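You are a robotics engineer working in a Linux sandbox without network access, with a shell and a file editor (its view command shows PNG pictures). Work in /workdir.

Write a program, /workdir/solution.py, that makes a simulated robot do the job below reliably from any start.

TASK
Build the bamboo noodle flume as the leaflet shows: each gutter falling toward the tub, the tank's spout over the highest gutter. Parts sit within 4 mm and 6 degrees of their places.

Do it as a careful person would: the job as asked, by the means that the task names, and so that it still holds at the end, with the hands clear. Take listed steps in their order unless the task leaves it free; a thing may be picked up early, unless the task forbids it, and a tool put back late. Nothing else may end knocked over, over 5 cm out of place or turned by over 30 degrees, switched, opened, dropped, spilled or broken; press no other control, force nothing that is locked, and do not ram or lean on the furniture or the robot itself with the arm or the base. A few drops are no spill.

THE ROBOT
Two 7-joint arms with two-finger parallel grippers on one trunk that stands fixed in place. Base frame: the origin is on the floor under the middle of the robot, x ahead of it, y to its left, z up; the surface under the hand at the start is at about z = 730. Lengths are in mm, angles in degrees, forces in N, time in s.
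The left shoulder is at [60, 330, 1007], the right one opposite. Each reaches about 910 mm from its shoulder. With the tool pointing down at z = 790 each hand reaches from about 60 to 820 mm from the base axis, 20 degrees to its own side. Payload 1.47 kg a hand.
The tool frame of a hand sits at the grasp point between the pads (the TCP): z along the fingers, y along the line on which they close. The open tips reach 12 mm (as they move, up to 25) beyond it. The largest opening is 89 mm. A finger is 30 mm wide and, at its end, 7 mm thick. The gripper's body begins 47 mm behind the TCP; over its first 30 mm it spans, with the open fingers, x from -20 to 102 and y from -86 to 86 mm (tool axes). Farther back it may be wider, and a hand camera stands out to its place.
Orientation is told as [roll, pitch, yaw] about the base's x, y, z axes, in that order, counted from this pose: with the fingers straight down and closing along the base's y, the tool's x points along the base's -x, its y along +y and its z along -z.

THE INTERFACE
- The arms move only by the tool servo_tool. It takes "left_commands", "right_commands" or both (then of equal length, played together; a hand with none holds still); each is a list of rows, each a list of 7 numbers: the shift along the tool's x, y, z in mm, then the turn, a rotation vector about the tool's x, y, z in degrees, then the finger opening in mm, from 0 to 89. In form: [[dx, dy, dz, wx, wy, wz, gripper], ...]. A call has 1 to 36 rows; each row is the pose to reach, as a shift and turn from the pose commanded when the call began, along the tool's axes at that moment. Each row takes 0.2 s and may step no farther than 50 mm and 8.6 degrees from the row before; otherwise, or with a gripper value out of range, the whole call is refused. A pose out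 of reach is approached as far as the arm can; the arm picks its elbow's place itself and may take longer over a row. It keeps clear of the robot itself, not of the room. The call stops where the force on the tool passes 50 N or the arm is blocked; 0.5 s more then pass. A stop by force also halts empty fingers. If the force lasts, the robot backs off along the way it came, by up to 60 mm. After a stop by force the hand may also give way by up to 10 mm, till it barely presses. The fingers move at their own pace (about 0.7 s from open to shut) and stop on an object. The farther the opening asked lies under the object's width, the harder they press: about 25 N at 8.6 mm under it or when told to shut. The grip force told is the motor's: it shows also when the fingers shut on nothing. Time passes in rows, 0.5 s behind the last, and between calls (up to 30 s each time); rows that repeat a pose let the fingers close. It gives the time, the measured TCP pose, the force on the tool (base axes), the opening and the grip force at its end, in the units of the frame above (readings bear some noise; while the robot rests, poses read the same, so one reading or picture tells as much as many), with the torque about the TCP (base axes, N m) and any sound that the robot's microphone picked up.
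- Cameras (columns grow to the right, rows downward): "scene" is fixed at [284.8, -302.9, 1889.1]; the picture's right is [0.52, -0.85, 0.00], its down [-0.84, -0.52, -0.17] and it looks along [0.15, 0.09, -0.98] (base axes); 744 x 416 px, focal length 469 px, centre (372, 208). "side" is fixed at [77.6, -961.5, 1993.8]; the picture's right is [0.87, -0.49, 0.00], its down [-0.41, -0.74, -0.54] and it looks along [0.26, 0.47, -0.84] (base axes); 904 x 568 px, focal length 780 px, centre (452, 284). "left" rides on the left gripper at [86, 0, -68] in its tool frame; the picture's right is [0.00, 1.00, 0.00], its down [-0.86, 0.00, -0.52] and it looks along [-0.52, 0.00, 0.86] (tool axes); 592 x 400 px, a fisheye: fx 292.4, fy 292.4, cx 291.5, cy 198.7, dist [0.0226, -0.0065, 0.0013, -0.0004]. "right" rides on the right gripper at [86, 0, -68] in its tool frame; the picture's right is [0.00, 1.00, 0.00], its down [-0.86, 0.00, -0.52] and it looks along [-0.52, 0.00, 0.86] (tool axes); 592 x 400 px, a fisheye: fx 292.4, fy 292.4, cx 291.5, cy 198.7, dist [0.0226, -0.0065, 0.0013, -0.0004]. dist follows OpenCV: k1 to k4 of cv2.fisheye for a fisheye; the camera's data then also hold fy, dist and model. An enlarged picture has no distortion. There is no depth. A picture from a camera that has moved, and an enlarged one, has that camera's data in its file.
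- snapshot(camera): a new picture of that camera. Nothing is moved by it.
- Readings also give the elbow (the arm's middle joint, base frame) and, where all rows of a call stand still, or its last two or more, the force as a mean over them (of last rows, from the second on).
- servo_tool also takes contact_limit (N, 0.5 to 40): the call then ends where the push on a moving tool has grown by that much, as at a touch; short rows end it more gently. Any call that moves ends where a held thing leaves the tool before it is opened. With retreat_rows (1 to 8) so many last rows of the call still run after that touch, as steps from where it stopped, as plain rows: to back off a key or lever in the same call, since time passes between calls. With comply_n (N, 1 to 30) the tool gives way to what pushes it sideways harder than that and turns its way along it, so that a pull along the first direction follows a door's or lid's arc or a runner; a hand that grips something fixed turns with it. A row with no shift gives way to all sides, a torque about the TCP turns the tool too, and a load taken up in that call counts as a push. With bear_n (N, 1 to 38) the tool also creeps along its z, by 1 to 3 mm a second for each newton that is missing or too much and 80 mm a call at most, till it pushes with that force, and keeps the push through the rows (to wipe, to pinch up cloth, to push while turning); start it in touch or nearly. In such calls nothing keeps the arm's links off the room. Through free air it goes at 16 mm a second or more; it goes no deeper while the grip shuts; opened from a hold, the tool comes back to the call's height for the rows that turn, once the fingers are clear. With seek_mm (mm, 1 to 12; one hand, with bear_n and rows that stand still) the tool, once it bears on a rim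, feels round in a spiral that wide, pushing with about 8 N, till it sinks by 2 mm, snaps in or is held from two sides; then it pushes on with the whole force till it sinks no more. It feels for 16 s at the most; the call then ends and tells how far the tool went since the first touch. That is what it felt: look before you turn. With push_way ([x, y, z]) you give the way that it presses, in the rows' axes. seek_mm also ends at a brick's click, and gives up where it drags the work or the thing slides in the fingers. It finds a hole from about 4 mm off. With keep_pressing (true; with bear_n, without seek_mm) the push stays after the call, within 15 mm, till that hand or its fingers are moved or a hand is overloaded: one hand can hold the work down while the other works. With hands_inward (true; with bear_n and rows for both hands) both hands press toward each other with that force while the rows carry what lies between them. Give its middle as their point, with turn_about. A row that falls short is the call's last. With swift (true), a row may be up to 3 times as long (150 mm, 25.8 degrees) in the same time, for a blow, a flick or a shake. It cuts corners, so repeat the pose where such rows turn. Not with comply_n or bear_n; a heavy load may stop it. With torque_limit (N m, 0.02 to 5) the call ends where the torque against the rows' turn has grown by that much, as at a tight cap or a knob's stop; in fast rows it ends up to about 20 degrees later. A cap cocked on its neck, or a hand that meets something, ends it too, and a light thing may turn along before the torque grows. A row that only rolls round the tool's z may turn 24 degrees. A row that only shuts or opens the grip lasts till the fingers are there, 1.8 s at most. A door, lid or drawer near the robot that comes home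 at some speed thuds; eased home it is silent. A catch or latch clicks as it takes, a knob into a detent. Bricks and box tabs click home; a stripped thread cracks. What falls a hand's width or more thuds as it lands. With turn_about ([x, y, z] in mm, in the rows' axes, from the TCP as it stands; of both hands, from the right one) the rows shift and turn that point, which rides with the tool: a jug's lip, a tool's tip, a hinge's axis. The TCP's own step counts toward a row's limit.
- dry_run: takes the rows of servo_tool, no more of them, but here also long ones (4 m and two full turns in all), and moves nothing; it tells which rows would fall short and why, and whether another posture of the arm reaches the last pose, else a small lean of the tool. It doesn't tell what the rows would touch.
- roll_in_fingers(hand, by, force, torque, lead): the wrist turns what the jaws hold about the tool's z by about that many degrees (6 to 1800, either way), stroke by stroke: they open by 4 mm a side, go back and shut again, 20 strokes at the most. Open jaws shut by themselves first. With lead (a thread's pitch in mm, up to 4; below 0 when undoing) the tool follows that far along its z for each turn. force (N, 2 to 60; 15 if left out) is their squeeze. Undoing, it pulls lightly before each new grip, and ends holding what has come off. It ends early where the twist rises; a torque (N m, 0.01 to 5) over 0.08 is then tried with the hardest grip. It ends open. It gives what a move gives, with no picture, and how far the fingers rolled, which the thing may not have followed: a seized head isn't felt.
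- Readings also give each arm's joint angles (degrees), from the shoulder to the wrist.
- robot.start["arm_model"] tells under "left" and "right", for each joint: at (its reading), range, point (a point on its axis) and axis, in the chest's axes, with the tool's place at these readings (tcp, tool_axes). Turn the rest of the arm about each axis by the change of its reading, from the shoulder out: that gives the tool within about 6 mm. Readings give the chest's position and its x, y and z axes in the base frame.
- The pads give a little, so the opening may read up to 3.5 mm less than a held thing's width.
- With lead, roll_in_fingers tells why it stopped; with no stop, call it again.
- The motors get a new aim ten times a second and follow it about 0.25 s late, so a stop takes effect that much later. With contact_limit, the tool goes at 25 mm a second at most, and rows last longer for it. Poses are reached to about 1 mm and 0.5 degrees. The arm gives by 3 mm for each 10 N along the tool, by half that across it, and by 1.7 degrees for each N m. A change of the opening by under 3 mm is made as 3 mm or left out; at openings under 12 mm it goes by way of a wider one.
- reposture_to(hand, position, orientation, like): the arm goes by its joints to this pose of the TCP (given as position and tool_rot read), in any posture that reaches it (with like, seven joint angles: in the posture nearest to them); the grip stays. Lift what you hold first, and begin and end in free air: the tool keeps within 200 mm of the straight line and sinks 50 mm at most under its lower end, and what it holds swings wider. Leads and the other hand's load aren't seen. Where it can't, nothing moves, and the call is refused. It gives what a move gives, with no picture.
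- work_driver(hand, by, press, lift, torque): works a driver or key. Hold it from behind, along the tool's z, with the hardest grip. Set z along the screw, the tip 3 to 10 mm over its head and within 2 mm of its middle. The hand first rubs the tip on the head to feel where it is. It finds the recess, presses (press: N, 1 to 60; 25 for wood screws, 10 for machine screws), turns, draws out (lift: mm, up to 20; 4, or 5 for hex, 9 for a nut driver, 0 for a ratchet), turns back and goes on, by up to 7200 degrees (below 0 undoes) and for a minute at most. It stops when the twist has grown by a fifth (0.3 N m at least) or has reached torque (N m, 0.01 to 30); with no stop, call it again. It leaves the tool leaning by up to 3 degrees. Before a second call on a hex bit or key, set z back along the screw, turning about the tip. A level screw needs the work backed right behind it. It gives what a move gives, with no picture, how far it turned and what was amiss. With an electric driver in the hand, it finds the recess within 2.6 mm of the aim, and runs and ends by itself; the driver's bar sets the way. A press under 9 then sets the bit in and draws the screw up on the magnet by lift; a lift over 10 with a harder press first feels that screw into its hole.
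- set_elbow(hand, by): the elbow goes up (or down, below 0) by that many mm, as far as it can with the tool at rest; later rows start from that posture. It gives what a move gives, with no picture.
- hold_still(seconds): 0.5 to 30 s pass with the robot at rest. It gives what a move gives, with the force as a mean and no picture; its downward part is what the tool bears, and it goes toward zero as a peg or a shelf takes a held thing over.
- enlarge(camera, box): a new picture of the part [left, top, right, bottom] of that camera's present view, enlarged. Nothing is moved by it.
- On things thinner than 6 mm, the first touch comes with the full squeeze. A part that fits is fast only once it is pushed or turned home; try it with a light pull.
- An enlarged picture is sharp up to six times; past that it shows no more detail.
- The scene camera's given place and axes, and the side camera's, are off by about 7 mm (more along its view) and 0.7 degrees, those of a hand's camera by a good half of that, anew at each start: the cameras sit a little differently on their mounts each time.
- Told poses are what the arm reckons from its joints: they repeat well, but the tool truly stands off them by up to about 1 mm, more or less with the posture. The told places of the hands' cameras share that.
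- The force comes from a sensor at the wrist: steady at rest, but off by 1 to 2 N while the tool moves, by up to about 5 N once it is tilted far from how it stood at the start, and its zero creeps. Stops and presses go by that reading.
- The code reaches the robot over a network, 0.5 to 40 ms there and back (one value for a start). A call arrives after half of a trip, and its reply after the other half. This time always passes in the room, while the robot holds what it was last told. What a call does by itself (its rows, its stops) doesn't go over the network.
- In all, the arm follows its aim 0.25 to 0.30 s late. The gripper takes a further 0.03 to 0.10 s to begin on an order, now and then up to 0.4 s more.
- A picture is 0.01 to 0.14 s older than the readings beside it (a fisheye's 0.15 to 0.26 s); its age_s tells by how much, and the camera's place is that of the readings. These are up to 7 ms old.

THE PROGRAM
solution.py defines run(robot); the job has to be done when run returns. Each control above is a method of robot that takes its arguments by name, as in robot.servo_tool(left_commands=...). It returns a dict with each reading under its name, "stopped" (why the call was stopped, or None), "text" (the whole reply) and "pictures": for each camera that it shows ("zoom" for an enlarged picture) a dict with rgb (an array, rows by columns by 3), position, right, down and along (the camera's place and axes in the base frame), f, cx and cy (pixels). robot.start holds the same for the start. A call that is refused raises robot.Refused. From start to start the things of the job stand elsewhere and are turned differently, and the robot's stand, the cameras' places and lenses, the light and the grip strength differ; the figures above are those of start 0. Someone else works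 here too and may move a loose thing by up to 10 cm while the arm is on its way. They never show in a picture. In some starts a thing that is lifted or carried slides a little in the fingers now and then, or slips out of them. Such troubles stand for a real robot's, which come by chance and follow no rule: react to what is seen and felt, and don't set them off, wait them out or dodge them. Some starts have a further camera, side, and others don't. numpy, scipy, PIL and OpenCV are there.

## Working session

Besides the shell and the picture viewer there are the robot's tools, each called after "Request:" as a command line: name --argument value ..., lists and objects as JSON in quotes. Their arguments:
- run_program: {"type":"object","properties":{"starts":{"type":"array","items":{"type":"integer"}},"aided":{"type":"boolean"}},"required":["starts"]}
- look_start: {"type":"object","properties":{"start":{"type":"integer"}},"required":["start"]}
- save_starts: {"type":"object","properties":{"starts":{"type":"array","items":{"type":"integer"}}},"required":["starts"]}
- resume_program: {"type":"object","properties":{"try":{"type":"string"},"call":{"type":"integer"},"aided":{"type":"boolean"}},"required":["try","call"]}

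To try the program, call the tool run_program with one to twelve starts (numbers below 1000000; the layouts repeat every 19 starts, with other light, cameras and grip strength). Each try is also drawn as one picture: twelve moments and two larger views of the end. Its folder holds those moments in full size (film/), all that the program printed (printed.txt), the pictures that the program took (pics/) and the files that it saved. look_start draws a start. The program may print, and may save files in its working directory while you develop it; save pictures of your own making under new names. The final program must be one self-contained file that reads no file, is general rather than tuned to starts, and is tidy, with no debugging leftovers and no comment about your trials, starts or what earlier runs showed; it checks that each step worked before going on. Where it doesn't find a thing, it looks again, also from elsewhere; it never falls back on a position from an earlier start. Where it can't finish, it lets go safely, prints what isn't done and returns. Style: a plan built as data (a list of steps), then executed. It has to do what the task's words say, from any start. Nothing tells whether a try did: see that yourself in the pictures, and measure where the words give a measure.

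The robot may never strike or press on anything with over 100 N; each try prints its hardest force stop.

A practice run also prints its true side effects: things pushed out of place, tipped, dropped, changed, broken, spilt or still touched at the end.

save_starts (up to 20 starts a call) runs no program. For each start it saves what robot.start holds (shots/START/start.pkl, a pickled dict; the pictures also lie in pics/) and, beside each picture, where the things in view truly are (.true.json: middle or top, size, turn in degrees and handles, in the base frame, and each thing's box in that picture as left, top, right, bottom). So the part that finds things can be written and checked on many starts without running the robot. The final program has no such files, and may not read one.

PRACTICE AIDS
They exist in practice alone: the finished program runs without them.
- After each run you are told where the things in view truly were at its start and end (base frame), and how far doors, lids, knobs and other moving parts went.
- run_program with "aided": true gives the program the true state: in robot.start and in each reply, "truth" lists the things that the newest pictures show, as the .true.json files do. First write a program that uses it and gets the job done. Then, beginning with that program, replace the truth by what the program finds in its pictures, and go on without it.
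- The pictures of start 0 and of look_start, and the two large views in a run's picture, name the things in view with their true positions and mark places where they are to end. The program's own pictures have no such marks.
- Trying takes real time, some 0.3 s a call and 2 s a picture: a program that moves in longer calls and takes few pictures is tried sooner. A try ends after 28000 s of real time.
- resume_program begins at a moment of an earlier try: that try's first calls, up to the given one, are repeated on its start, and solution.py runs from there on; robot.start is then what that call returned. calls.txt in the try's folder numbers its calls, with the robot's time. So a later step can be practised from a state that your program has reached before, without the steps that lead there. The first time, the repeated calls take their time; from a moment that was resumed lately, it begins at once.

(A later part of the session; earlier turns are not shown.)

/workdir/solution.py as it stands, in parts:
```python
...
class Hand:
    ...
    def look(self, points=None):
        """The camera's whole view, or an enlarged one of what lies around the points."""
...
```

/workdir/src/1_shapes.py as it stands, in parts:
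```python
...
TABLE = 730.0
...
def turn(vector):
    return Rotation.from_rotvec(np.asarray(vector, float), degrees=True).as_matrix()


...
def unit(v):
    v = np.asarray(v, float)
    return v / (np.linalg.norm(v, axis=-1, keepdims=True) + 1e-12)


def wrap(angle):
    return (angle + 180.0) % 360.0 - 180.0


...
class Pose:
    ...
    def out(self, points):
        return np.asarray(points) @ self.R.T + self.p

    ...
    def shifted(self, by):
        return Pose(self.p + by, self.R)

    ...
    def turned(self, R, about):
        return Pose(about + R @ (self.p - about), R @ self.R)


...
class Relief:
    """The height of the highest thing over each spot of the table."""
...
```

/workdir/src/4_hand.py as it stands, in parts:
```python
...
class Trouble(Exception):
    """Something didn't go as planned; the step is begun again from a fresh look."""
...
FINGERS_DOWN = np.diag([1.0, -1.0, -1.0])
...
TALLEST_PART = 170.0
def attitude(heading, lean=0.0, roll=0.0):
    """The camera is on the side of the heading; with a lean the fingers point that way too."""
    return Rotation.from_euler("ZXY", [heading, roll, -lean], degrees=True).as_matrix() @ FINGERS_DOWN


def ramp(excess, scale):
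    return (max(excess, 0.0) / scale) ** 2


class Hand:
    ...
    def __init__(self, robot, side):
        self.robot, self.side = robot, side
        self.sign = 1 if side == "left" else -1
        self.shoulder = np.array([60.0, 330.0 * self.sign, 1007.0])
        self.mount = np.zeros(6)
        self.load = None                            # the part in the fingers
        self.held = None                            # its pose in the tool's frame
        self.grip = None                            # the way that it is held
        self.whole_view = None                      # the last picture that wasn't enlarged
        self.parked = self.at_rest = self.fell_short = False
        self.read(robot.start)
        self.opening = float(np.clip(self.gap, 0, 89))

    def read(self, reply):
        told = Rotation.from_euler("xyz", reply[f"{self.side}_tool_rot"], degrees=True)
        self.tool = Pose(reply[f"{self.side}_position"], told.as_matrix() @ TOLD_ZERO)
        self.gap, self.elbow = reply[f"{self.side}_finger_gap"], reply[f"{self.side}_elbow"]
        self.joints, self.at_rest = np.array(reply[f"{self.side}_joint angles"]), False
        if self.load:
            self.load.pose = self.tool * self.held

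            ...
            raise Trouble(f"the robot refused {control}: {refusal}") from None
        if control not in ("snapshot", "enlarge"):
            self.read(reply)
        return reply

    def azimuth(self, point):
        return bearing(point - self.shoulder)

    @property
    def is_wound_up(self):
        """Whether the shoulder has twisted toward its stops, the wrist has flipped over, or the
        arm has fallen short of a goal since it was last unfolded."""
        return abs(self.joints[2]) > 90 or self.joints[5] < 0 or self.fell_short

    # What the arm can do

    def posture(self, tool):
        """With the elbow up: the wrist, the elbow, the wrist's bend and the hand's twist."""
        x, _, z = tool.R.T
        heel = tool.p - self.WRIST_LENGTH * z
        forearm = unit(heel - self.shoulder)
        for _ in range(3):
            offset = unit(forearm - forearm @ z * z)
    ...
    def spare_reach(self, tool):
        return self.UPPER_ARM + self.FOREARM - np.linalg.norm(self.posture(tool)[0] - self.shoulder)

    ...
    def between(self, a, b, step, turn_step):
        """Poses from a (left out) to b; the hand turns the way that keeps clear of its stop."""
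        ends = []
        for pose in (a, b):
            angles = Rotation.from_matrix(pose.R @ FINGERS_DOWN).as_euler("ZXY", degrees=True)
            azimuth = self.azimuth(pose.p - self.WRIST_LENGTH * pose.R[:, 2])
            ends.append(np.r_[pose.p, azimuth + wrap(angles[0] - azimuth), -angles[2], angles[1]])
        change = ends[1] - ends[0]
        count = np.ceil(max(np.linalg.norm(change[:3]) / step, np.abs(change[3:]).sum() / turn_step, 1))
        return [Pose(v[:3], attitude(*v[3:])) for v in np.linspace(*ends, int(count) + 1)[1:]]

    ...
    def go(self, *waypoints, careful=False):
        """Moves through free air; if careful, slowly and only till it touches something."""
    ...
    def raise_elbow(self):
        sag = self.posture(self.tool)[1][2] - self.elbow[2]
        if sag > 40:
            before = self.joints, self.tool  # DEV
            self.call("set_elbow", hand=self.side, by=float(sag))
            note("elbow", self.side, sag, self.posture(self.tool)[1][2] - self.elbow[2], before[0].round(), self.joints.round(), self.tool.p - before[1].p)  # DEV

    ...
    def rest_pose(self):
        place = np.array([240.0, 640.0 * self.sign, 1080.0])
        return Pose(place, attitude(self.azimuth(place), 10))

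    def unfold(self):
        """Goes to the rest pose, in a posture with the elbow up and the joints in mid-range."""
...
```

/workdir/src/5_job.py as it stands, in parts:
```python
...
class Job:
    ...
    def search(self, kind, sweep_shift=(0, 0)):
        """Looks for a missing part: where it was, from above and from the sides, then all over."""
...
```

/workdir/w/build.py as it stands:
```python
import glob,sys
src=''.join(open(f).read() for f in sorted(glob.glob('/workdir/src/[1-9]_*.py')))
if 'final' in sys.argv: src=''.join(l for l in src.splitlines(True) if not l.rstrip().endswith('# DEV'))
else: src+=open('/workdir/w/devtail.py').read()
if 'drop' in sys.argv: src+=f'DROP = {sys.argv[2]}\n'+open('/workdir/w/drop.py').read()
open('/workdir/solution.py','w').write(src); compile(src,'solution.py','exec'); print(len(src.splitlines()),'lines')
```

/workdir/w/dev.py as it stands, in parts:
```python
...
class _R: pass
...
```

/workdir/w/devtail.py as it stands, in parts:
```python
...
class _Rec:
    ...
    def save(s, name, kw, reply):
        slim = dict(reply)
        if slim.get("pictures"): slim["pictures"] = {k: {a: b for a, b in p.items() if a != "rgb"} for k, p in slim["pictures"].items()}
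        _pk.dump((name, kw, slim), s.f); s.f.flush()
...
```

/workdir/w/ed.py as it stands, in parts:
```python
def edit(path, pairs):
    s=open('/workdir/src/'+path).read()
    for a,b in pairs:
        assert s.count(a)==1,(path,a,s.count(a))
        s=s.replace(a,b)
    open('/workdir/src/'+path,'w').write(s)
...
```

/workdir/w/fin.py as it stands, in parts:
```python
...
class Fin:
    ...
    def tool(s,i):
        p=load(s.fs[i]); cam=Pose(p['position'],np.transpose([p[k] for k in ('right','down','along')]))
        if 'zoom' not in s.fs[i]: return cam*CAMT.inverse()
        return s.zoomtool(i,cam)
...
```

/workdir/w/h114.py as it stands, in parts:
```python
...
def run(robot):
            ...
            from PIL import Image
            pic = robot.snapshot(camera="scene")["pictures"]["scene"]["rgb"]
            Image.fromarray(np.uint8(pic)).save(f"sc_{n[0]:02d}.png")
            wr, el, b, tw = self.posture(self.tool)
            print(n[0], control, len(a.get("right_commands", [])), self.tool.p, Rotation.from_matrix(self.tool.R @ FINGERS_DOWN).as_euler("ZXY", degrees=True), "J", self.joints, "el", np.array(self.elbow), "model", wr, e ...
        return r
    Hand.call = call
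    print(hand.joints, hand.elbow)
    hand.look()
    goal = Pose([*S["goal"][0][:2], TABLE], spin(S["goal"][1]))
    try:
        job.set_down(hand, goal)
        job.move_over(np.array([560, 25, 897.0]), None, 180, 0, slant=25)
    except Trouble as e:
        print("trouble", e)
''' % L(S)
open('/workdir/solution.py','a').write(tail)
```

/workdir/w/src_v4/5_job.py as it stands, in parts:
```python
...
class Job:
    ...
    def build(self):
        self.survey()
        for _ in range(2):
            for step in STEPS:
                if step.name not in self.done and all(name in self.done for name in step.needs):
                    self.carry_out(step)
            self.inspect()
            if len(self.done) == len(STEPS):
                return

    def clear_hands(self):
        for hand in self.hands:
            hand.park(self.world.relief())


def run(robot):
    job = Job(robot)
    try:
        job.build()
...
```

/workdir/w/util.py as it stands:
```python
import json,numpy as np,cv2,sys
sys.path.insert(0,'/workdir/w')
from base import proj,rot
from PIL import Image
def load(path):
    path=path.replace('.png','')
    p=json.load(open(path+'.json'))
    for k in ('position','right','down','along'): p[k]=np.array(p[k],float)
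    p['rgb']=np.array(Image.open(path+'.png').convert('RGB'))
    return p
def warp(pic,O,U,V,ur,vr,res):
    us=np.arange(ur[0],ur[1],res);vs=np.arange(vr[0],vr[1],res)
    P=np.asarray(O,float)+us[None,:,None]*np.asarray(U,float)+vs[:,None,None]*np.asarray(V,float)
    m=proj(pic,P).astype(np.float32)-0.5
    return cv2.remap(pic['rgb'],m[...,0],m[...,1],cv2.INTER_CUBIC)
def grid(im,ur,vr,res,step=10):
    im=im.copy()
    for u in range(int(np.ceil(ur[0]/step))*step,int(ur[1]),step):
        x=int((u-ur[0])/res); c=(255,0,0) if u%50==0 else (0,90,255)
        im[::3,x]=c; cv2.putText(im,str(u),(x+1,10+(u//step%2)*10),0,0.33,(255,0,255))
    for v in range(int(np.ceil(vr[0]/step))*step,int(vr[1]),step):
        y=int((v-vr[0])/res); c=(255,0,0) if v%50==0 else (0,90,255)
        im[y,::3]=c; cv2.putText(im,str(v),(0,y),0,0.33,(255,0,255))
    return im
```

```bash
cd /workdir; head -8 runs/037_start114/printed.txt; ls runs/037_start114; python3 - <<'E'
from PIL import Image
import glob,numpy as np,cv2
fs=sorted(glob.glob('/workdir/runs/037_start114/**/sc_*.png',recursive=True)); print(len(fs))
ims=[]
for i,f in enumerate(fs[:18]):
    im=np.array(Image.open(f).convert('RGB'))[40:330,150:560]; im=np.clip(im*1.5,0,255).astype(np.uint8); im=cv2.resize(im,None,fx=1.15,fy=1.15,interpolation=cv2.INTER_CUBIC)
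    cv2.putText(im,str(i+1),(4,20),0,0.7,(255,255,0),2); ims.append(im)
ims+=[np.zeros_like(ims[0])]*(-len(ims)%4)
Image.fromarray(np.vstack([np.hstack(ims[i:i+4]) for i in range(0,len(ims),4)])).save('/workdir/w/m1.png')
E
```

```text
[-73. -70. 115. 109.  21.  19. 157.] [22.0, -45.0, 1084.8]
1 servo_tool 6 [545.  79. 958.] [-103.   52.   -1.] J [-67. -58. 101. 108.  16.  31. 149.] el [   6.  -76. 1152.] model [ 350.   53. 1126.] [ 154. -205. 1260.] 28 164 None []
2 set_elbow 0 [545.  79. 959.] [-103.   52.   -1.] J [-74. -41. 114. 107. -21.  32. 174.] el [  49. -118. 1216.] model [ 350.   54. 1127.] [ 154. -205. 1260.] 28 164 None []
3 servo_tool 20 [469.  38. 903.] [-13.  31. -25.] J [-98.  -8. 138. 140. -14.  -5.  77.] el [ 106. -255. 1291.] model [ 300.  -94. 1048.] [ 120. -270. 1292.] -5 62 None []
4 servo_tool 20 [393.  -1. 878.] [ 78.  10. -49.] J [-133.  -24.  146.  133.  -89.  -58.   48.] el [ 191. -233. 1256.] model [ 318. -157. 1070.] [  99. -304. 1301.] 1 109 None []
5 servo_tool 9 [358. -20. 870.] [119.  -0. -60.] J [-143.  -43.  153.  112. -106.  -84.   23.] el [ 262. -207. 1188.] model [ 405. -203. 1046.] [ 162. -292. 1284.] 49 141 None []
6 set_elbow 0 [357. -20. 870.] [119.   0. -60.] J [-145.  -43.  155.  112. -107.  -82.   24.] el [ 264. -214. 1191.] model [ 405. -203. 1046.] [ 163. -292. 1284.] 50 141 None []
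7 servo_tool 8 [357. -20. 831.] [119.   0. -60.] J [-147.  -48.  157.  111. -105.  -81.   20.] el [ 280. -209. 1167.] model [ 409. -199. 1011.] [ 188. -282. 1271.] 43 146 None []
calls.txt
film
film.png
pics
printed.txt
sc_01.png
sc_02.png
sc_03.png
sc_04.png
sc_05.png
sc_06.png
sc_07.png
sc_08.png
sc_09.png
sc_10.png
sc_11.png
sc_12.png
sc_13.png
sc_14.png
sc_15.png
sc_16.png
sc_17.png
sc_18.png
solution.py
18
```

View /workdir/w/m1.png

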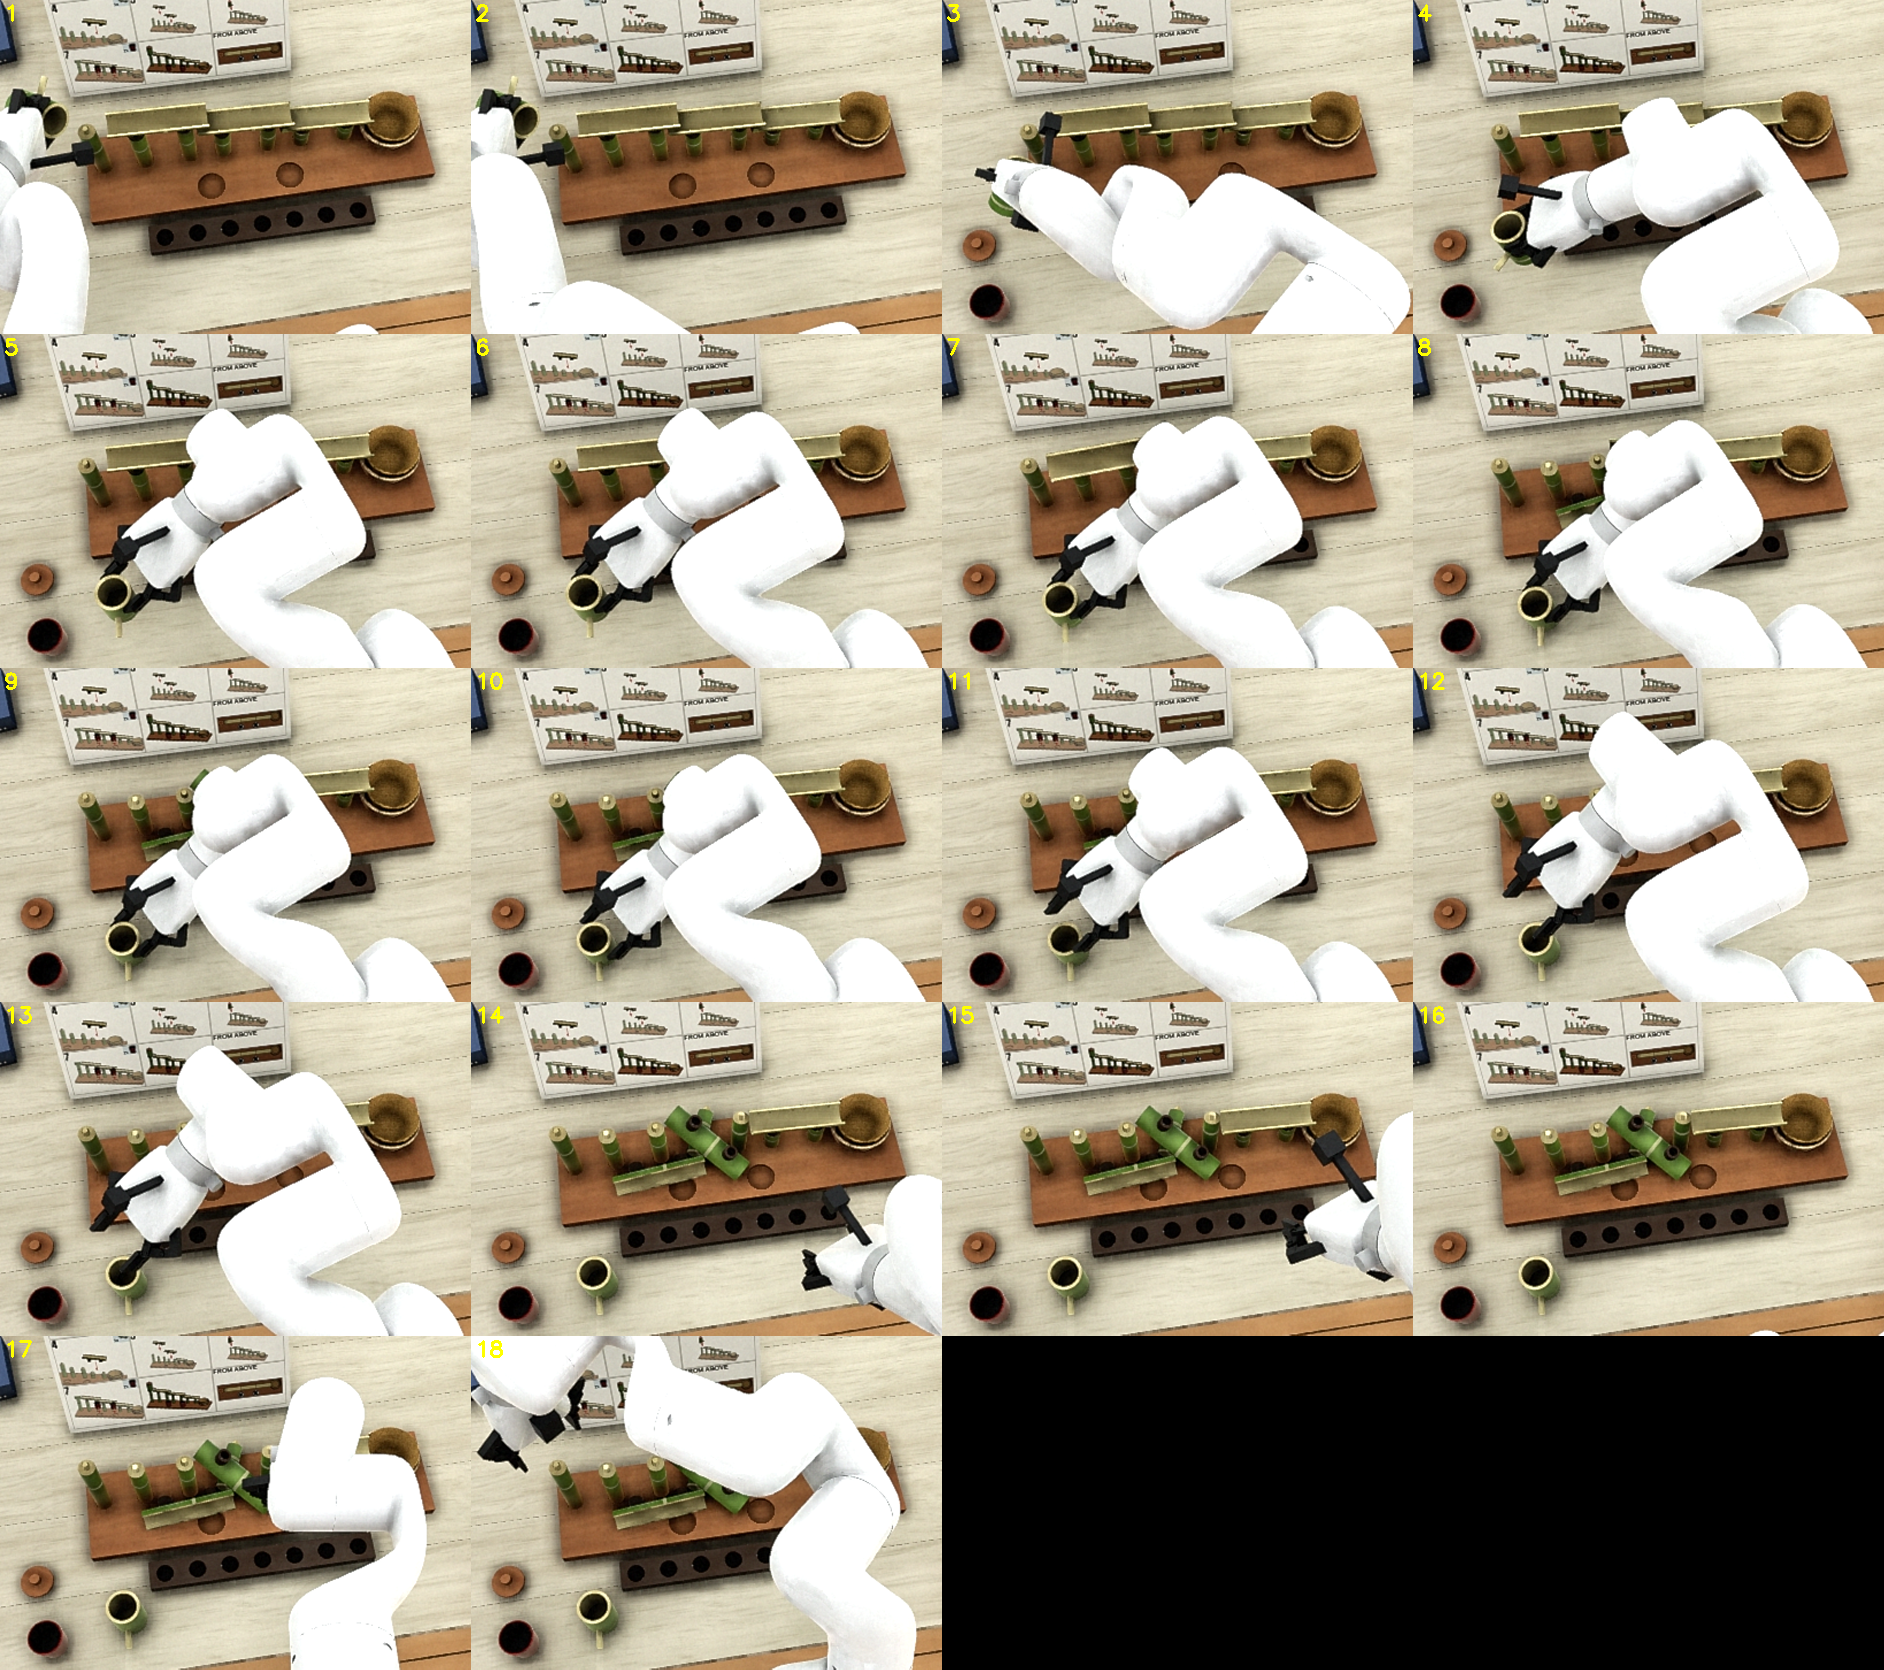

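```bash
cd /workdir/w && cat > t_wr.py <<'E'
from dev import *
st=pickle.load(open(sorted(glob.glob('/workdir/shots/*/start.pkl'))[0],'rb'))
AM=st['arm_model']; print({k:(list(v.keys()) if isinstance(v,dict) else type(v)) for k,v in AM.items()})
print(str(AM['right'])[:1500])
E
python3 t_wr.py
```

```text
{'left': ['at', 'range', 'point', 'axis', 'slides', 'tcp', 'tool_axes'], 'right': ['at', 'range', 'point', 'axis', 'slides', 'tcp', 'tool_axes']}
{'at': [-88.12, -16.36, 27.75, 126.62, 8.17, 68.12, 115.64], 'range': [[-175.0, 175.0], [-116.0, 118.0], [-175.0, 175.0], [-3.0, 181.0], [-175.0, 175.0], [-95.0, 178.0], [-175.0, 175.0]], 'point': [[60.0, -330.0, 0.0], [60.0, -330.0, 0.0], [57.3, -247.5, 281.1], [83.2, -291.3, 294.2], [242.9, -598.9, 238.0], [242.9, -598.9, 238.0], [275.9, -667.4, 141.0]], 'axis': [[0.0, 0.0, 1.0], [0.9995, 0.0328, 0.0], [-0.0092, 0.2816, 0.9595], [0.8698, 0.4756, -0.1312], [0.4015, -0.8369, -0.3722], [0.9018, 0.4323, 0.0007], [0.0009, -0.0002, -1.0]], 'slides': [False, False, False, False, False, False, False], 'tcp': [276.0, -667.5, -8.8], 'tool_axes': [[-1.0, 0.0005, -0.0009], [0.0005, 1.0, -0.0002], [0.0009, -0.0002, -1.0]]}
```

```bash
cd /workdir/w && cat > t_wr.py <<'E'
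from dev import *
import collections
st=pickle.load(open(sorted(glob.glob('/workdir/shots/*/start.pkl'))[0],'rb'))
AM=st['arm_model']
def fk(side,J):
    m=AM[side]; T=Pose()
    for k in range(5):
        R=turn(np.array(m['axis'][k])*(J[k]-m['at'][k])); T=T*Pose().turned(R,np.array(m['point'][k]))
    return T.out(np.array(m['point'][5]))+[0,0,1007]
rb=_R() if False else type('R',(),{})(); rb.start=st
H={s:Hand(rb,s) for s in('left','right')}
tot=0; out=[]; flips=collections.Counter(); D=[]
for d in sorted(glob.glob('/workdir/runs/0[23]*/rec.pkl')):
    name=d.split('/')[3]; f=open(d,'rb'); n=-1; worst=None
    while True:
        try: r=pickle.load(f)
        except Exception: break
        n+=1
        if r[0]!='servo_tool' or 'contact_limit' not in r[1]: continue
        side='left' if 'left_commands' in r[1] else 'right'; h=H[side]
        if f'{side}_position' not in r[2]: continue
        h.read(r[2]); wr,el,b,tw=h.posture(h.tool); real=fk(side,h.joints); tot+=1
        dist=np.linalg.norm(real-wr); D.append(dist)
        if dist>40 and (worst is None or dist>worst[0]): worst=(dist,n,side,real-wr,np.array(h.elbow)-el,h.joints,round(b),round(tw),round(real[2]))
    if worst: print(name,*[np.round(x) if isinstance(x,(np.ndarray,float)) else x for x in worst])
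print(tot,np.percentile(D,[50,90,99,99.9]))
E
python3 t_wr.py; cd ..; for f in runs/0[23]*/printed.txt; do n=$(grep -v -E "wasn't where|slipped|built|isn't in its|no .* was seen|Not done|Parking" $f | grep -E "^[a-z0-9 ]+: " | cut -d: -f1 | sort | uniq -c | sort -rn | head -1); [ -n "$n" ] && echo "$f $n | $(tail -1 $f | cut -c1-30)"; done | awk '$2>1'
```

```text
020_start65 43.0 343 right [ 10. -42.  -6.] [  14. -130.  -37.] [-38.  42.  50. 111. -34.  40. -40.] 34 73 1018
022_start76 46.0 602 left [43. 15. -5.] [106.  53. -32.] [ 29.  48.  41. 101. -40.  32.  -5.] 26 41 987
022_start80 41.0 394 right [ 6. 41. -5.] [  6. 117. -25.] [-123.  -28.  120.  130.   30.   33.   26.] 29 57 1042
026_start95 43.0 521 left [40. 14. -5.] [ 97.  48. -26.] [ 32.  45.  37. 102. -36.  30.  -6.] 25 39 986
026_start98 41.0 487 left [39. 12. -6.] [107.  51. -42.] [ 33.  59.  46.  83. -42.  43. -15.] 35 47 987
028_start100 51.0 729 left [47. 18. -5.] [118.  71. -44.] [ 19.  50.  48. 101. -46.  36.  -2.] 27 41 997
028_start99 43.0 834 left [ 30.  26. -16.] [ 76.  65. -36.] [ 25.  67.  43.  71. -30.  32. -29.] 28 62 960
032_start81 42.0 693 left [38. 17. -5.] [ 92.  55. -25.] [ 26.  44.  39. 103. -33.  32. -10.] 27 42 997
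033_start89 42.0 76 right [-31.   6. -27.] [-113.   95.  -50.] [-87. -50. 127. 111.  -4.  27.  77.] 26 109 979
4759 [ 8.03 24.12 37.91 44.36]
runs/027_start102/printed.txt      14 first cup | Not done: highest gutter, tank
runs/027_start103/printed.txt       2 lowest gutter | The flume is built.
runs/028_start102/printed.txt       2 middle gutter | The flume is built.
runs/028_start103/printed.txt       2 lowest gutter | The flume is built.
runs/028_start99/printed.txt       2 lowest gutter | The flume is built.
runs/032_start89/printed.txt       2 first cup | Not done: second cup
runs/035_start106/printed.txt       2 clock | stopped in 
runs/036_start114/printed.txt      16 first cup | Not done: post 4, post 3, midd
```

```bash
cd /workdir/w && cp -r ../src src_v10 && grep -n "DEV" ../src/4_hand.py | head -20; sed -n '/def route/,/return best\[1\]/p;/def travel/,/careful=careful)/p;/def unfold/,/self.unfold()/p' ../src/4_hand.py; sed -n '/def attempt/,/self.relocate(thing)/p' ../src/5_job.py
```

```text
238:            before = self.joints, self.tool  # DEV
240:            note("elbow", self.side, sag, self.posture(self.tool)[1][2] - self.elbow[2], before[0].round(), self.joints.round(), self.tool.p - before[1].p)  # DEV
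319:            note("UNFOLD", self.side, self.joints.round())  # DEV
    def route(self, goal, relief, floor):
        """Waypoints that rise, cross over everything and come down above the goal."""
        start, best = self.tool, None
        if np.linalg.norm((goal.p - start.p)[:2]) < 25:
            floor = TABLE
        for margin, pull in itertools.product((26, 14, 8), (0, 60, 130, 220)):
            corners = [start, goal]
            if pull:
                corners[1:1] = [c.shifted(pull * unit((self.shoulder - c.p) * [1, 1, 0]))
                                if self.spare_reach(c) < 200 else c for c in corners]
            track = [start] + [p for a, b in zip(corners, corners[1:]) for p in self.between(a, b, 22, 7)]
            heights = np.array([max(self.clear_height(p, relief, margin),
                                    self.top_reach(p, self.clear_height(p, relief, margin, floor - margin)))
                                for p in track])
            heights[[0, -1]] = np.maximum(heights[[0, -1]], [start.p[2], goal.p[2]])
            padded = np.pad(heights, 1, "edge")
            heights = np.max([padded[:-2], heights, padded[2:]], 0)
            heights = np.minimum(np.maximum.accumulate(heights), np.maximum.accumulate(heights[::-1])[::-1])
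            track = [p.at_height(z) for p, z in zip(track, heights)]
            spare = min(self.spare_reach(p) for p in track)
            if best is None or spare > best[0]:
                best = spare, track
            if spare > 6:
                break
        return best[1]
    def travel(self, goal, relief, floor=None, careful=False):
        """Goes to a pose over everything that is known, and no lower than the floor."""
        track = self.route(goal, relief, floor or TABLE + (70 if self.load else TALLEST_PART + 10))
        if track[0].p[2] > self.tool.p[2] + 2:
            self.go(track[0])
        self.raise_elbow()
        self.go(*track[1:])
        self.raise_elbow()
        if track[-1].p[2] > goal.p[2] + 2:
            self.go(goal, careful=careful)
    def unfold(self):
        """Goes to the rest pose, in a posture with the elbow up and the joints in mid-range."""
        self.opening, self.fell_short = 89.0, False
        self.rise(max(1080 - self.tool.p[2], 1))
        rest = self.rest_pose()
        told = Rotation.from_matrix(rest.R @ TOLD_ZERO).as_euler("xyz", degrees=True)
        like = [-self.sign * self.azimuth(rest.p), -10, 0, 110, 0, 70, 0]
        try:
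            self.call("reposture_to", hand=self.side, position=rest.p.tolist(),
                      orientation=told.tolist(), like=like)
        except Trouble:
            self.send(self.between(self.tool, rest, 40, 7.5))
        self.parked = np.linalg.norm(self.tool.p - rest.p) < 30

    def park(self, relief):
        if not self.parked:
            try:
                self.travel(self.rest_pose(), relief)
                self.parked = not self.is_wound_up
            except Trouble as trouble:
                print(f"Parking: {trouble}")
        if not self.parked:
            note("UNFOLD", self.side, self.joints.round())  # DEV
            self.unfold()
    def attempt(self, step):
        """Makes one move for a step, unless its part is there already, and checks the outcome."""
        for thing in self.world.loose(step.kind):
            if sits_at(thing, self.world.board.pose * Pose(step.seat)):
                self.tries[step.name] += 1
                self.verify(thing, step)
                return
        plan, purpose = self.next_plan(step)
        thing, tool = plan.thing, plan.thing.pose * plan.grasp
        if thing in self.world.strays():
            self.doubt(thing.middle, max(thing.shape.height / 2, thing.shape.radius) + 25)
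        note("plan", step.name, plan.hand.side, plan.cost, plan.direct, tool, plan.goal * plan.grasp, thing.kind)  # DEV
        try:
            self.move(plan, step if plan.direct else None)
        except Trouble as trouble:
            if not isinstance(trouble, (Moved, Slipped)):
                self.shunned[purpose.name].append((plan.hand, tool.R))
            raise
        if plan.direct:
            self.verify(thing, step, plan.hand)
        elif thing.tilt > 45:
            self.relocate(thing)
```

```bash
cd /workdir/w && python3 - <<'E'
from ed import edit
edit('4_hand.py',[
('''def ramp(excess, scale):''','''def attitude_angles(R):
    heading, roll, backward = Rotation.from_matrix(R @ FINGERS_DOWN).as_euler("ZXY", degrees=True)
    return heading, -backward, roll


def ramp(excess, scale):'''),
('''            angles = Rotation.from_matrix(pose.R @ FINGERS_DOWN).as_euler("ZXY", degrees=True)
''','''            heading, lean, roll = attitude_angles(pose.R)
'''),
('azimuth + wrap(angles[0] - azimuth), -angles[2], angles[1]])','azimuth + wrap(heading - azimuth), lean, roll])'),
('''    @property
    def is_wound_up(self):''','''    @property
    def is_flipped(self):
        """Whether the wrist is bent the other way. It then isn't where the clearances have it."""
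        return self.joints[5] < 0

    @property
    def is_wound_up(self):'''),
('or self.joints[5] < 0 or self.fell_short','or self.is_flipped or self.fell_short'),
('''    def route(self, goal, relief, floor):
        """Waypoints that rise, cross over everything and come down above the goal."""
''','''    def detour(self, end, pull, upright):
        """A pose to pass near a route's end: closer to the shoulder, or with the fingers down."""
        pose = Pose(end.p, attitude(attitude_angles(end.R)[0])) if upright else end
        inward = unit((self.shoulder - end.p) * [1, 1, 0])
        return pose.shifted(pull * inward) if self.spare_reach(pose) < 200 else pose

    def route(self, goal, relief, floor):
        """Waypoints that rise, cross over everything and come down above the goal. They keep within
        reach, and keep the wrist bent, since a straight wrist may flip over."""
'''),
('''        for margin, pull in itertools.product((26, 14, 8), (0, 60, 130, 220)):
            corners = [start, goal]
            if pull:
                corners[1:1] = [c.shifted(pull * unit((self.shoulder - c.p) * [1, 1, 0]))
                                if self.spare_reach(c) < 200 else c for c in corners]
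''','''        for margin, upright, pull in itertools.product((26, 14, 8), (False, True), (0, 60, 130, 220)):
            corners = [start, goal]
            if pull or upright:
                corners[1:1] = [self.detour(end, pull, upright) for end in corners]
'''),
('''            spare = min(self.spare_reach(p) for p in track)
            if best is None or spare > best[0]:
                best = spare, track
            if spare > 6:
                break
''','''            spare, bend = np.min([(self.spare_reach(p), self.posture(p)[2]) for p in track], 0)
            ease = min(spare, 6), min(5 * (bend // 5), 10)
            if best is None or ease > best[0]:
                best = ease, track
            if ease == (6, 10):
                break
'''),
('''        track = self.route(goal, relief, floor or TABLE + (70 if self.load else TALLEST_PART + 10))
        if track[0].p[2] > self.tool.p[2] + 2:
            self.go(track[0])
        self.raise_elbow()
        self.go(*track[1:])
        self.raise_elbow()
        if track[-1].p[2] > goal.p[2] + 2:
            self.go(goal, careful=careful)
''','''        for _ in range(2):
            if self.is_flipped:
                self.unfold()
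            track = self.route(goal, relief, floor or TABLE + (70 if self.load else TALLEST_PART + 10))
            if track[0].p[2] > self.tool.p[2] + 2:
                self.go(track[0])
            self.raise_elbow()
            self.go(*track[1:])
            self.raise_elbow()
            if not self.is_flipped:
                break
        else:
            raise Trouble(f"the {self.side} wrist flips over on the way")
        if track[-1].p[2] > goal.p[2] + 2:
            self.go(goal, careful=careful)
'''),
('self.opening, self.fell_short = 89.0, False','self.fell_short = False'),
])
edit('5_job.py',[('''                self.shunned[purpose.name].append((plan.hand, tool.R))
''','''                self.shunned[purpose.name].append((plan.hand, tool.R))
                self.tries[purpose.name] += 2       # a mishap counts for more than a change of plan
''')])
E
cat > t_rt.py <<'E'
from dev import *
import collections,time
ns={}
for f in sorted(glob.glob('/workdir/w/src_v10/[1-9]_*.py')): exec(compile(open(f).read(),f,'exec'),ns)
st=pickle.load(open(sorted(glob.glob('/workdir/shots/*/start.pkl'))[0],'rb'))
rb=type('R',(),{})(); rb.start=st
H={s:Hand(rb,s) for s in('left','right')}; O={s:ns['Hand'](rb,s) for s in H}
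rel=Relief([]); n=0; ch=0; t0=time.time()
for d in sorted(glob.glob('/workdir/runs/02[5689]*/log.txt')+glob.glob('/workdir/runs/03[0-3]*/log.txt')):
    prev={}
    for l in open(d):
        m=re.search(r' plan .* (left|right) [\d.]+ \w+ \(([-\d,]+) h([-\d]+) l([-\d]+) r([-\d]+)\) \(([-\d,]+) h([-\d]+) l([-\d]+) r([-\d]+)\)',l)
        if not m: continue
        s=m[1]; P=[Pose(np.array(m[k].split(','),float)+[0,0,45],attitude(int(m[k+1]),int(m[k+2]),int(m[k+3]))) for k in(2,6)]
        for a,b,tag in ((P[0],P[1],'carry'),(H[s].rest_pose(),P[0],'go'),(P[1],H[s].rest_pose(),'park')):
            if tag!='carry' and np.random.rand()<0.7: continue
            H[s].tool=O[s].tool=a; t=time.time(); new=H[s].route(b,rel,900); t=time.time()-t; old=O[s].route(b,rel,900); n+=1
            B=lambda tr:(round(min(H[s].posture(p)[2] for p in tr)),round(min(H[s].spare_reach(p) for p in tr)),len(tr))
            if len(new)!=len(old) or not np.allclose(new[len(new)//2].p,old[len(old)//2].p): ch+=1; print(d.split('/')[3],tag,l[l.index('plan'):].strip()[:100],B(old),B(new),round(t,1))
print(n,ch,time.time()-t0)
E
timeout 400 python3 t_rt.py
```

```text
026_start93 carry plan post 1 right 41.33 False (665,-323,761 h-1 l15 r-0) (603,122,761 h134 l15 r-0) short post (40, -7, 22) (40, 0, 28) 0.6
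026_start93 park plan post 1 right 41.33 False (665,-323,761 h-1 l15 r-0) (603,122,761 h134 l15 r-0) short post (40, -7, 42) (53, 0, 47) 0.8
026_start93 go plan post 1 left 21.15 False (645,-43,761 h-91 l52 r0) (462,106,779 h20 l-38 r0) short post (5, 94, 40) (14, 94, 43) 0.1
026_start93 carry plan post 7 right 21.76 False (511,93,778 h-168 l-30 r6) (625,185,797 h-15 l60 r0) tank (10, 19, 45) (31, 40, 46) 0.3
032_start96 carry plan post 3 right 37.26 False (760,-117,761 h-49 l15 r0) (507,-570,761 h86 l15 r0) medium post (39, 1, 25) (56, 1, 29) 0.6
645 5 21.53896713256836
```

```bash
cd /workdir/w && python3 h114.py
```

```text
2093 lines
```

Request:
resume_program --try "036_start114" --call 664 --aided false

```text
start 114: the program ran to its end; ended at 993 s after 46 calls; force stops 0; side effects: none; picture: runs/038_start114/film.png
truly, at the start (base frame, mm): flume board middle [537.0, -250.0, 740.0], turned -90.0 degrees; tank post middle [411.0, -68.0, 817.0], turned -90.0 degrees; long post middle [410.0, -348.0, 801.0], turned -90.0 degrees; long post middle [410.0, -180.0, 801.0], turned -90.0 degrees; medium post middle [416.0, -567.0, 778.0], turned 160.0 degrees; medium post middle [675.0, -156.0, 778.0], turned -139.0 degrees; short post middle [411.0, -124.0, 769.0], turned -90.0 degrees; short post middle [410.0, -292.0, 769.0], turned -90.0 degrees; bamboo gutter middle [327.0, -41.0, 752.0], turned -85.0 degrees; bamboo gutter middle [306.0, -246.0, 752.0], turned -94.0 degrees; bamboo gutter middle [321.0, -500.0, 752.0], turned 89.0 degrees; bamboo tank middle [612.0, 177.0, 770.0], turned 35.0 degrees; tank lid middle [433.0, 150.0, 743.0], turned -123.0 degrees; noodle tub middle [717.0, -570.0, 749.0], turned -180.0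 degrees; straining basket middle [572.0, -668.0, 752.0], turned 74.0 degrees; dipping cup middle [322.0, 128.0, 758.0], turned -92.0 degrees
truly, at the end (base frame, mm): flume board middle [537.0, -250.0, 740.0], turned -90.0 degrees; tank post middle [559.0, 24.0, 817.0], turned -57.0 degrees; long post middle [560.0, -129.0, 801.0], turned -70.0 degrees; long post middle [560.0, -49.0, 801.0], turned -91.0 degrees; medium post middle [560.0, -269.0, 785.0], turned -159.0 degrees; medium post middle [559.0, -189.0, 785.0], turned -88.0 degrees; short post middle [560.0, -329.0, 769.0], turned 167.0 degrees; short post middle [560.0, -409.0, 769.0], turned 169.0 degrees; bamboo gutter middle [560.0, -369.0, 812.0], turned -90.0 degrees; bamboo gutter middle [561.0, -88.0, 876.0], turned -90.0 degrees; bamboo gutter middle [559.0, -229.0, 844.0], turned -90.0 degrees; bamboo tank middle [331.0, 1.0, 770.0], turned 171.0 degrees; tank lid middle [433.0, 150.0, 743.0], turned -123.0 degrees; noodle tub middle [561.0, -489.0, 762.0], turned 170.0 degrees; straining basket middle [560.0, -490.0, 772.0], turned 93.0 degrees; dipping cup middle [322.0, 128.0, 758.0], turned -92.0 degrees
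ervo_tool 1 [358. -22. 806.] [119.  -0. -59.] J [-119.  -28.  138.  131.   78.   81. -155.] el [ 175. -198. 1248.] model [ 411. -196.  990.] [ 204. -275. 1262.] 40 149 None []
9 servo_tool 1 [358. -23. 805.] [120.  -0. -59.] J [-120.  -28.  138.  131.   78.   81. -155.] el [ 175. -198. 1248.] model [ 411. -197.  989.] [ 204. -275. 1262.] 40 149 None []
10 servo_tool 1 [359. -22. 805.] [120.  -0. -59.] J [-120.  -28.  138.  131.   78.   81. -155.] el [ 175. -197. 1247.] model [ 412. -195.  989.] [ 205. -275. 1261.] 40 149 None []
11 servo_tool 7 [359. -22. 798.] [119.  -0. -59.] J [-120.  -29.  138.  131.   79.   82. -156.] el [ 178. -193. 1243.] model [ 412. -195.  983.] [ 209. -273. 1258.] 39 150 stopped in row 7 (right hand): the force on the tool changed by as much as was asked; the commanded pose now lies on the row's line, as far along as the tool got []
12 servo_tool 2 [359. -22. 798.] [119.  -0. -59.] J [-120.  -29.  138.  131.   79.   82. -156.] el [ 178. -193. 1243.] model [ 412. -195.  983.] [ 209. -273. 1258.] 39 150 None []
13 servo_tool 7 [359. -21. 850.] [119.  -0. -59.] J [-115.  -20.  133.  132.   74.   80. -149.] el [ 152. -224. 1269.] model [ 407. -200. 1031.] [ 174. -287. 1279.] 46 143 None []
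14 servo_tool 3 [358. -22. 932.] [119.  -0. -59.] J [-108.   -5.  127.  133.   64.   77. -136.] el [ 117. -290. 1296.] model [ 400. -209. 1104.] [ 123. -308. 1297.] 60 133 None []
15 servo_tool 20 [ 316. -246.  933.] [ 54.  -0. -41.] J [ -45.  -77.   30.  176.   71.   87. -101.] el [-117. -117. 1116.] model [ 152. -346. 1106.] [-189. -285. 1164.] 47 75 None []
Parking: the right arm can't reach its goal
16 servo_tool 5 [ 316. -247. 1081.] [ 54.  -0. -41.] J [-50. -71.  16. 153.  56. 100. -91.] el [ -96. -122. 1151.] model [ 150. -361. 1244.] [-175. -250. 1171.] 75 62 None []
17 reposture_to 0 [ 240. -640. 1080.] [-60.   0. -10.] J [-60. -32.  -0. 130.   0.  72.   0.] el [   5. -236. 1284.] model [ 180. -539. 1311.] [   5. -235. 1284.] 72 0 None []
18 servo_tool 20 [ 401. -292.  993.] [-9. -0. -5.] J [-27. -34.  29. 141.  16.  66.   1.] el [ -40. -250. 1276.] model [ 307. -298. 1233.] [ -37. -342. 1288.] 64 17 None []
19 servo_tool 16 [548.  16. 995.] [35.  0.  0.] J [  1.  33.  48.  78. -24.  80.  14.] el [ 247. -287. 1234.] model [ 486.  -28. 1242.] [ 200. -231. 1251.] 76 0 None []
20 servo_tool 2 [548.  16. 995.] [35.  0.  0.] J [  1.  33.  49.  79. -24.  79.  14.] el [ 247. -287. 1235.] model [ 486.  -28. 1242.] [ 199. -231. 1251.] 76 0 None []
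```

```bash
cd /workdir/w && python3 h114.py && python3 - <<'E'
s=open('/workdir/solution.py').read()
s=s.replace('''    hand.look()
    goal = Pose([*S''','''    hand.look()
    det = Hand.detour; rt = Hand.route
    def once(self, *a):
        Hand.detour = lambda self, end, pull, upright: end
        try: return rt(self, *a)
        finally: Hand.detour = det; Hand.route = rt
    Hand.route = once
    goal = Pose([*S''')
open('/workdir/solution.py','w').write(s)
E
```

```text
2093 lines
```

Request:
resume_program --try "036_start114" --call 664 --aided false

```text
start 114: the program ran to its end; ended at 973 s after 25 calls; force stops 0; side effects: flume tank is still touched; picture: runs/039_start114/film.png
truly, at the start (base frame, mm): flume board middle [537.0, -250.0, 740.0], turned -90.0 degrees; tank post middle [411.0, -68.0, 817.0], turned -90.0 degrees; long post middle [410.0, -348.0, 801.0], turned -90.0 degrees; long post middle [410.0, -180.0, 801.0], turned -90.0 degrees; medium post middle [416.0, -567.0, 778.0], turned 160.0 degrees; medium post middle [675.0, -156.0, 778.0], turned -139.0 degrees; short post middle [411.0, -124.0, 769.0], turned -90.0 degrees; short post middle [410.0, -292.0, 769.0], turned -90.0 degrees; bamboo gutter middle [327.0, -41.0, 752.0], turned -85.0 degrees; bamboo gutter middle [306.0, -246.0, 752.0], turned -94.0 degrees; bamboo gutter middle [321.0, -500.0, 752.0], turned 89.0 degrees; bamboo tank middle [612.0, 177.0, 770.0], turned 35.0 degrees; tank lid middle [433.0, 150.0, 743.0], turned -123.0 degrees; noodle tub middle [717.0, -570.0, 749.0], turned -180.0 degrees; straining basket middle [572.0, -668.0, 752.0], turned 74.0 degrees; dipping cup middle [322.0, 128.0, 758.0], turned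 -92.0 degrees
truly, at the end (base frame, mm): flume board middle [537.0, -250.0, 740.0], turned -90.0 degrees; tank post middle [559.0, 24.0, 817.0], turned -57.0 degrees; long post middle [560.0, -129.0, 801.0], turned -70.0 degrees; long post middle [560.0, -49.0, 801.0], turned -91.0 degrees; medium post middle [560.0, -269.0, 785.0], turned -159.0 degrees; medium post middle [559.0, -189.0, 785.0], turned -88.0 degrees; short post middle [560.0, -329.0, 769.0], turned 167.0 degrees; short post middle [560.0, -409.0, 769.0], turned 169.0 degrees; bamboo gutter middle [560.0, -369.0, 812.0], turned -90.0 degrees; bamboo gutter middle [561.0, -88.0, 876.0], turned -90.0 degrees; bamboo gutter middle [559.0, -229.0, 844.0], turned -90.0 degrees; bamboo tank middle [331.0, 1.0, 842.0], turned 176.0 degrees; tank lid middle [433.0, 150.0, 743.0], turned -123.0 degrees; noodle tub middle [561.0, -489.0, 762.0], turned 170.0 degrees; straining basket middle [560.0, -490.0, 772.0], turned 93.0 degrees; dipping cup middle [322.0, 128.0, 758.0], turned -92.0 degrees
[-73. -70. 115. 109.  21.  19. 157.] [22.0, -45.0, 1084.8]
1 servo_tool 6 [545.  80. 958.] [-103.   52.   -1.] J [-67. -58. 101. 108.  16.  31. 149.] el [   7.  -76. 1152.] model [ 351.   54. 1127.] [ 155. -205. 1260.] 28 164 None []
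2 set_elbow 0 [545.  80. 959.] [-103.   52.   -1.] J [-74. -40. 114. 107. -22.  32. 174.] el [  51. -120. 1218.] model [ 351.   54. 1127.] [ 154. -205. 1260.] 28 164 None []
3 servo_tool 20 [469.  38. 902.] [-12.  31. -25.] J [-99.  -8. 139. 140. -15.  -6.  77.] el [ 107. -254. 1291.] model [ 301.  -95. 1046.] [ 121. -270. 1292.] -6 62 None []
4 servo_tool 20 [393.  -1. 878.] [ 77.  10. -48.] J [-132.  -24.  145.  133.  -89.  -58.   49.] el [ 189. -231. 1256.] model [ 318. -156. 1070.] [  98. -304. 1301.] 1 109 None []
5 servo_tool 9 [358. -20. 870.] [119.  -0. -60.] J [-142.  -43.  152.  112. -105.  -84.   23.] el [ 261. -206. 1188.] model [ 405. -203. 1047.] [ 162. -292. 1284.] 49 141 None []
6 set_elbow 0 [358. -20. 870.] [119.  -0. -60.] J [-144.  -43.  155.  112. -106.  -83.   24.] el [ 263. -212. 1190.] model [ 405. -203. 1046.] [ 162. -292. 1284.] 49 141 None []
7 servo_tool 7 [ 357.  -20. 1080.] [119.  -0. -60.] J [-139.  -22.  150.  100. -115.  -93.   55.] el [ 191. -251. 1262.] model [ 391. -225. 1233.] [  64. -329. 1305.] 84 115 None []
8 servo_tool 20 [ 295. -364. 1081.] [ 20.   0. -32.] J [-175.   43.  161.  132. -175.  -61.  146.] el [-100. -360. 1256.] model [ 107. -387. 1258.] [-106. -129. 1152.] 83 35 None []
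9 servo_tool 20 [ 339. -122.  875.] [ 90.  -0. -51.] J [ -68.   40.   72.  139. -153.  -30.   66.] el [ 181. -499. 1220.] model [ 280. -283. 1069.] [  23. -338. 1302.] 21 131 None []
10 servo_tool 6 [356. -20. 870.] [119.  -0. -59.] J [ -23.   53.   50.  106. -154.  -51.   59.] el [ 311. -392. 1155.] model [ 402. -203. 1047.] [ 160. -293. 1285.] 49 141 None []
11 set_elbow 0 [356. -20. 870.] [119.  -0. -60.] J [  14.   40.    0.  110. -118.  -71.   30.] el [ 282. -275. 1198.] model [ 405. -203. 1046.] [ 162. -292. 1284.] 50 142 None []
trouble the right wrist flips over on the way
```

```bash
cd /workdir && cut -c1-190 runs/039_start114/printed.txt
```

```text
[-73. -70. 115. 109.  21.  19. 157.] [22.0, -45.0, 1084.8]
1 servo_tool 6 [545.  80. 958.] [-103.   52.   -1.] J [-67. -58. 101. 108.  16.  31. 149.] el [   7.  -76. 1152.] model [ 351.   54. 1127.] [ 155. -205. 1260.] 28 164 None []
2 set_elbow 0 [545.  80. 959.] [-103.   52.   -1.] J [-74. -40. 114. 107. -22.  32. 174.] el [  51. -120. 1218.] model [ 351.   54. 1127.] [ 154. -205. 1260.] 28 164 None []
3 servo_tool 20 [469.  38. 902.] [-12.  31. -25.] J [-99.  -8. 139. 140. -15.  -6.  77.] el [ 107. -254. 1291.] model [ 301.  -95. 1046.] [ 121. -270. 1292.] -6 62 None []
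4 servo_tool 20 [393.  -1. 878.] [ 77.  10. -48.] J [-132.  -24.  145.  133.  -89.  -58.   49.] el [ 189. -231. 1256.] model [ 318. -156. 1070.] [  98. -304. 1301.] 1 109 None []
5 servo_tool 9 [358. -20. 870.] [119.  -0. -60.] J [-142.  -43.  152.  112. -105.  -84.   23.] el [ 261. -206. 1188.] model [ 405. -203. 1047.] [ 162. -292. 1284.] 49 141 None []
6 set_elbow 0 [358. -20. 870.] [119.  -0. -60.] J [-144.  -43.  155.  112. -106.  -83.   24.] el [ 263. -212. 1190.] model [ 405. -203. 1046.] [ 162. -292. 1284.] 49 141 None []
7 servo_tool 7 [ 357.  -20. 1080.] [119.  -0. -60.] J [-139.  -22.  150.  100. -115.  -93.   55.] el [ 191. -251. 1262.] model [ 391. -225. 1233.] [  64. -329. 1305.] 84 115 None []
8 servo_tool 20 [ 295. -364. 1081.] [ 20.   0. -32.] J [-175.   43.  161.  132. -175.  -61.  146.] el [-100. -360. 1256.] model [ 107. -387. 1258.] [-106. -129. 1152.] 83 35 None []
9 servo_tool 20 [ 339. -122.  875.] [ 90.  -0. -51.] J [ -68.   40.   72.  139. -153.  -30.   66.] el [ 181. -499. 1220.] model [ 280. -283. 1069.] [  23. -338. 1302.] 21 131 None []
10 servo_tool 6 [356. -20. 870.] [119.  -0. -59.] J [ -23.   53.   50.  106. -154.  -51.   59.] el [ 311. -392. 1155.] model [ 402. -203. 1047.] [ 160. -293. 1285.] 49 141 None []
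11 set_elbow 0 [356. -20. 870.] [119.  -0. -60.] J [  14.   40.    0.  110. -118.  -71.   30.] el [ 282. -275. 1198.] model [ 405. -203. 1046.] [ 162. -292. 1284.] 50 142 None []
trouble the right wrist flips over on the way
```

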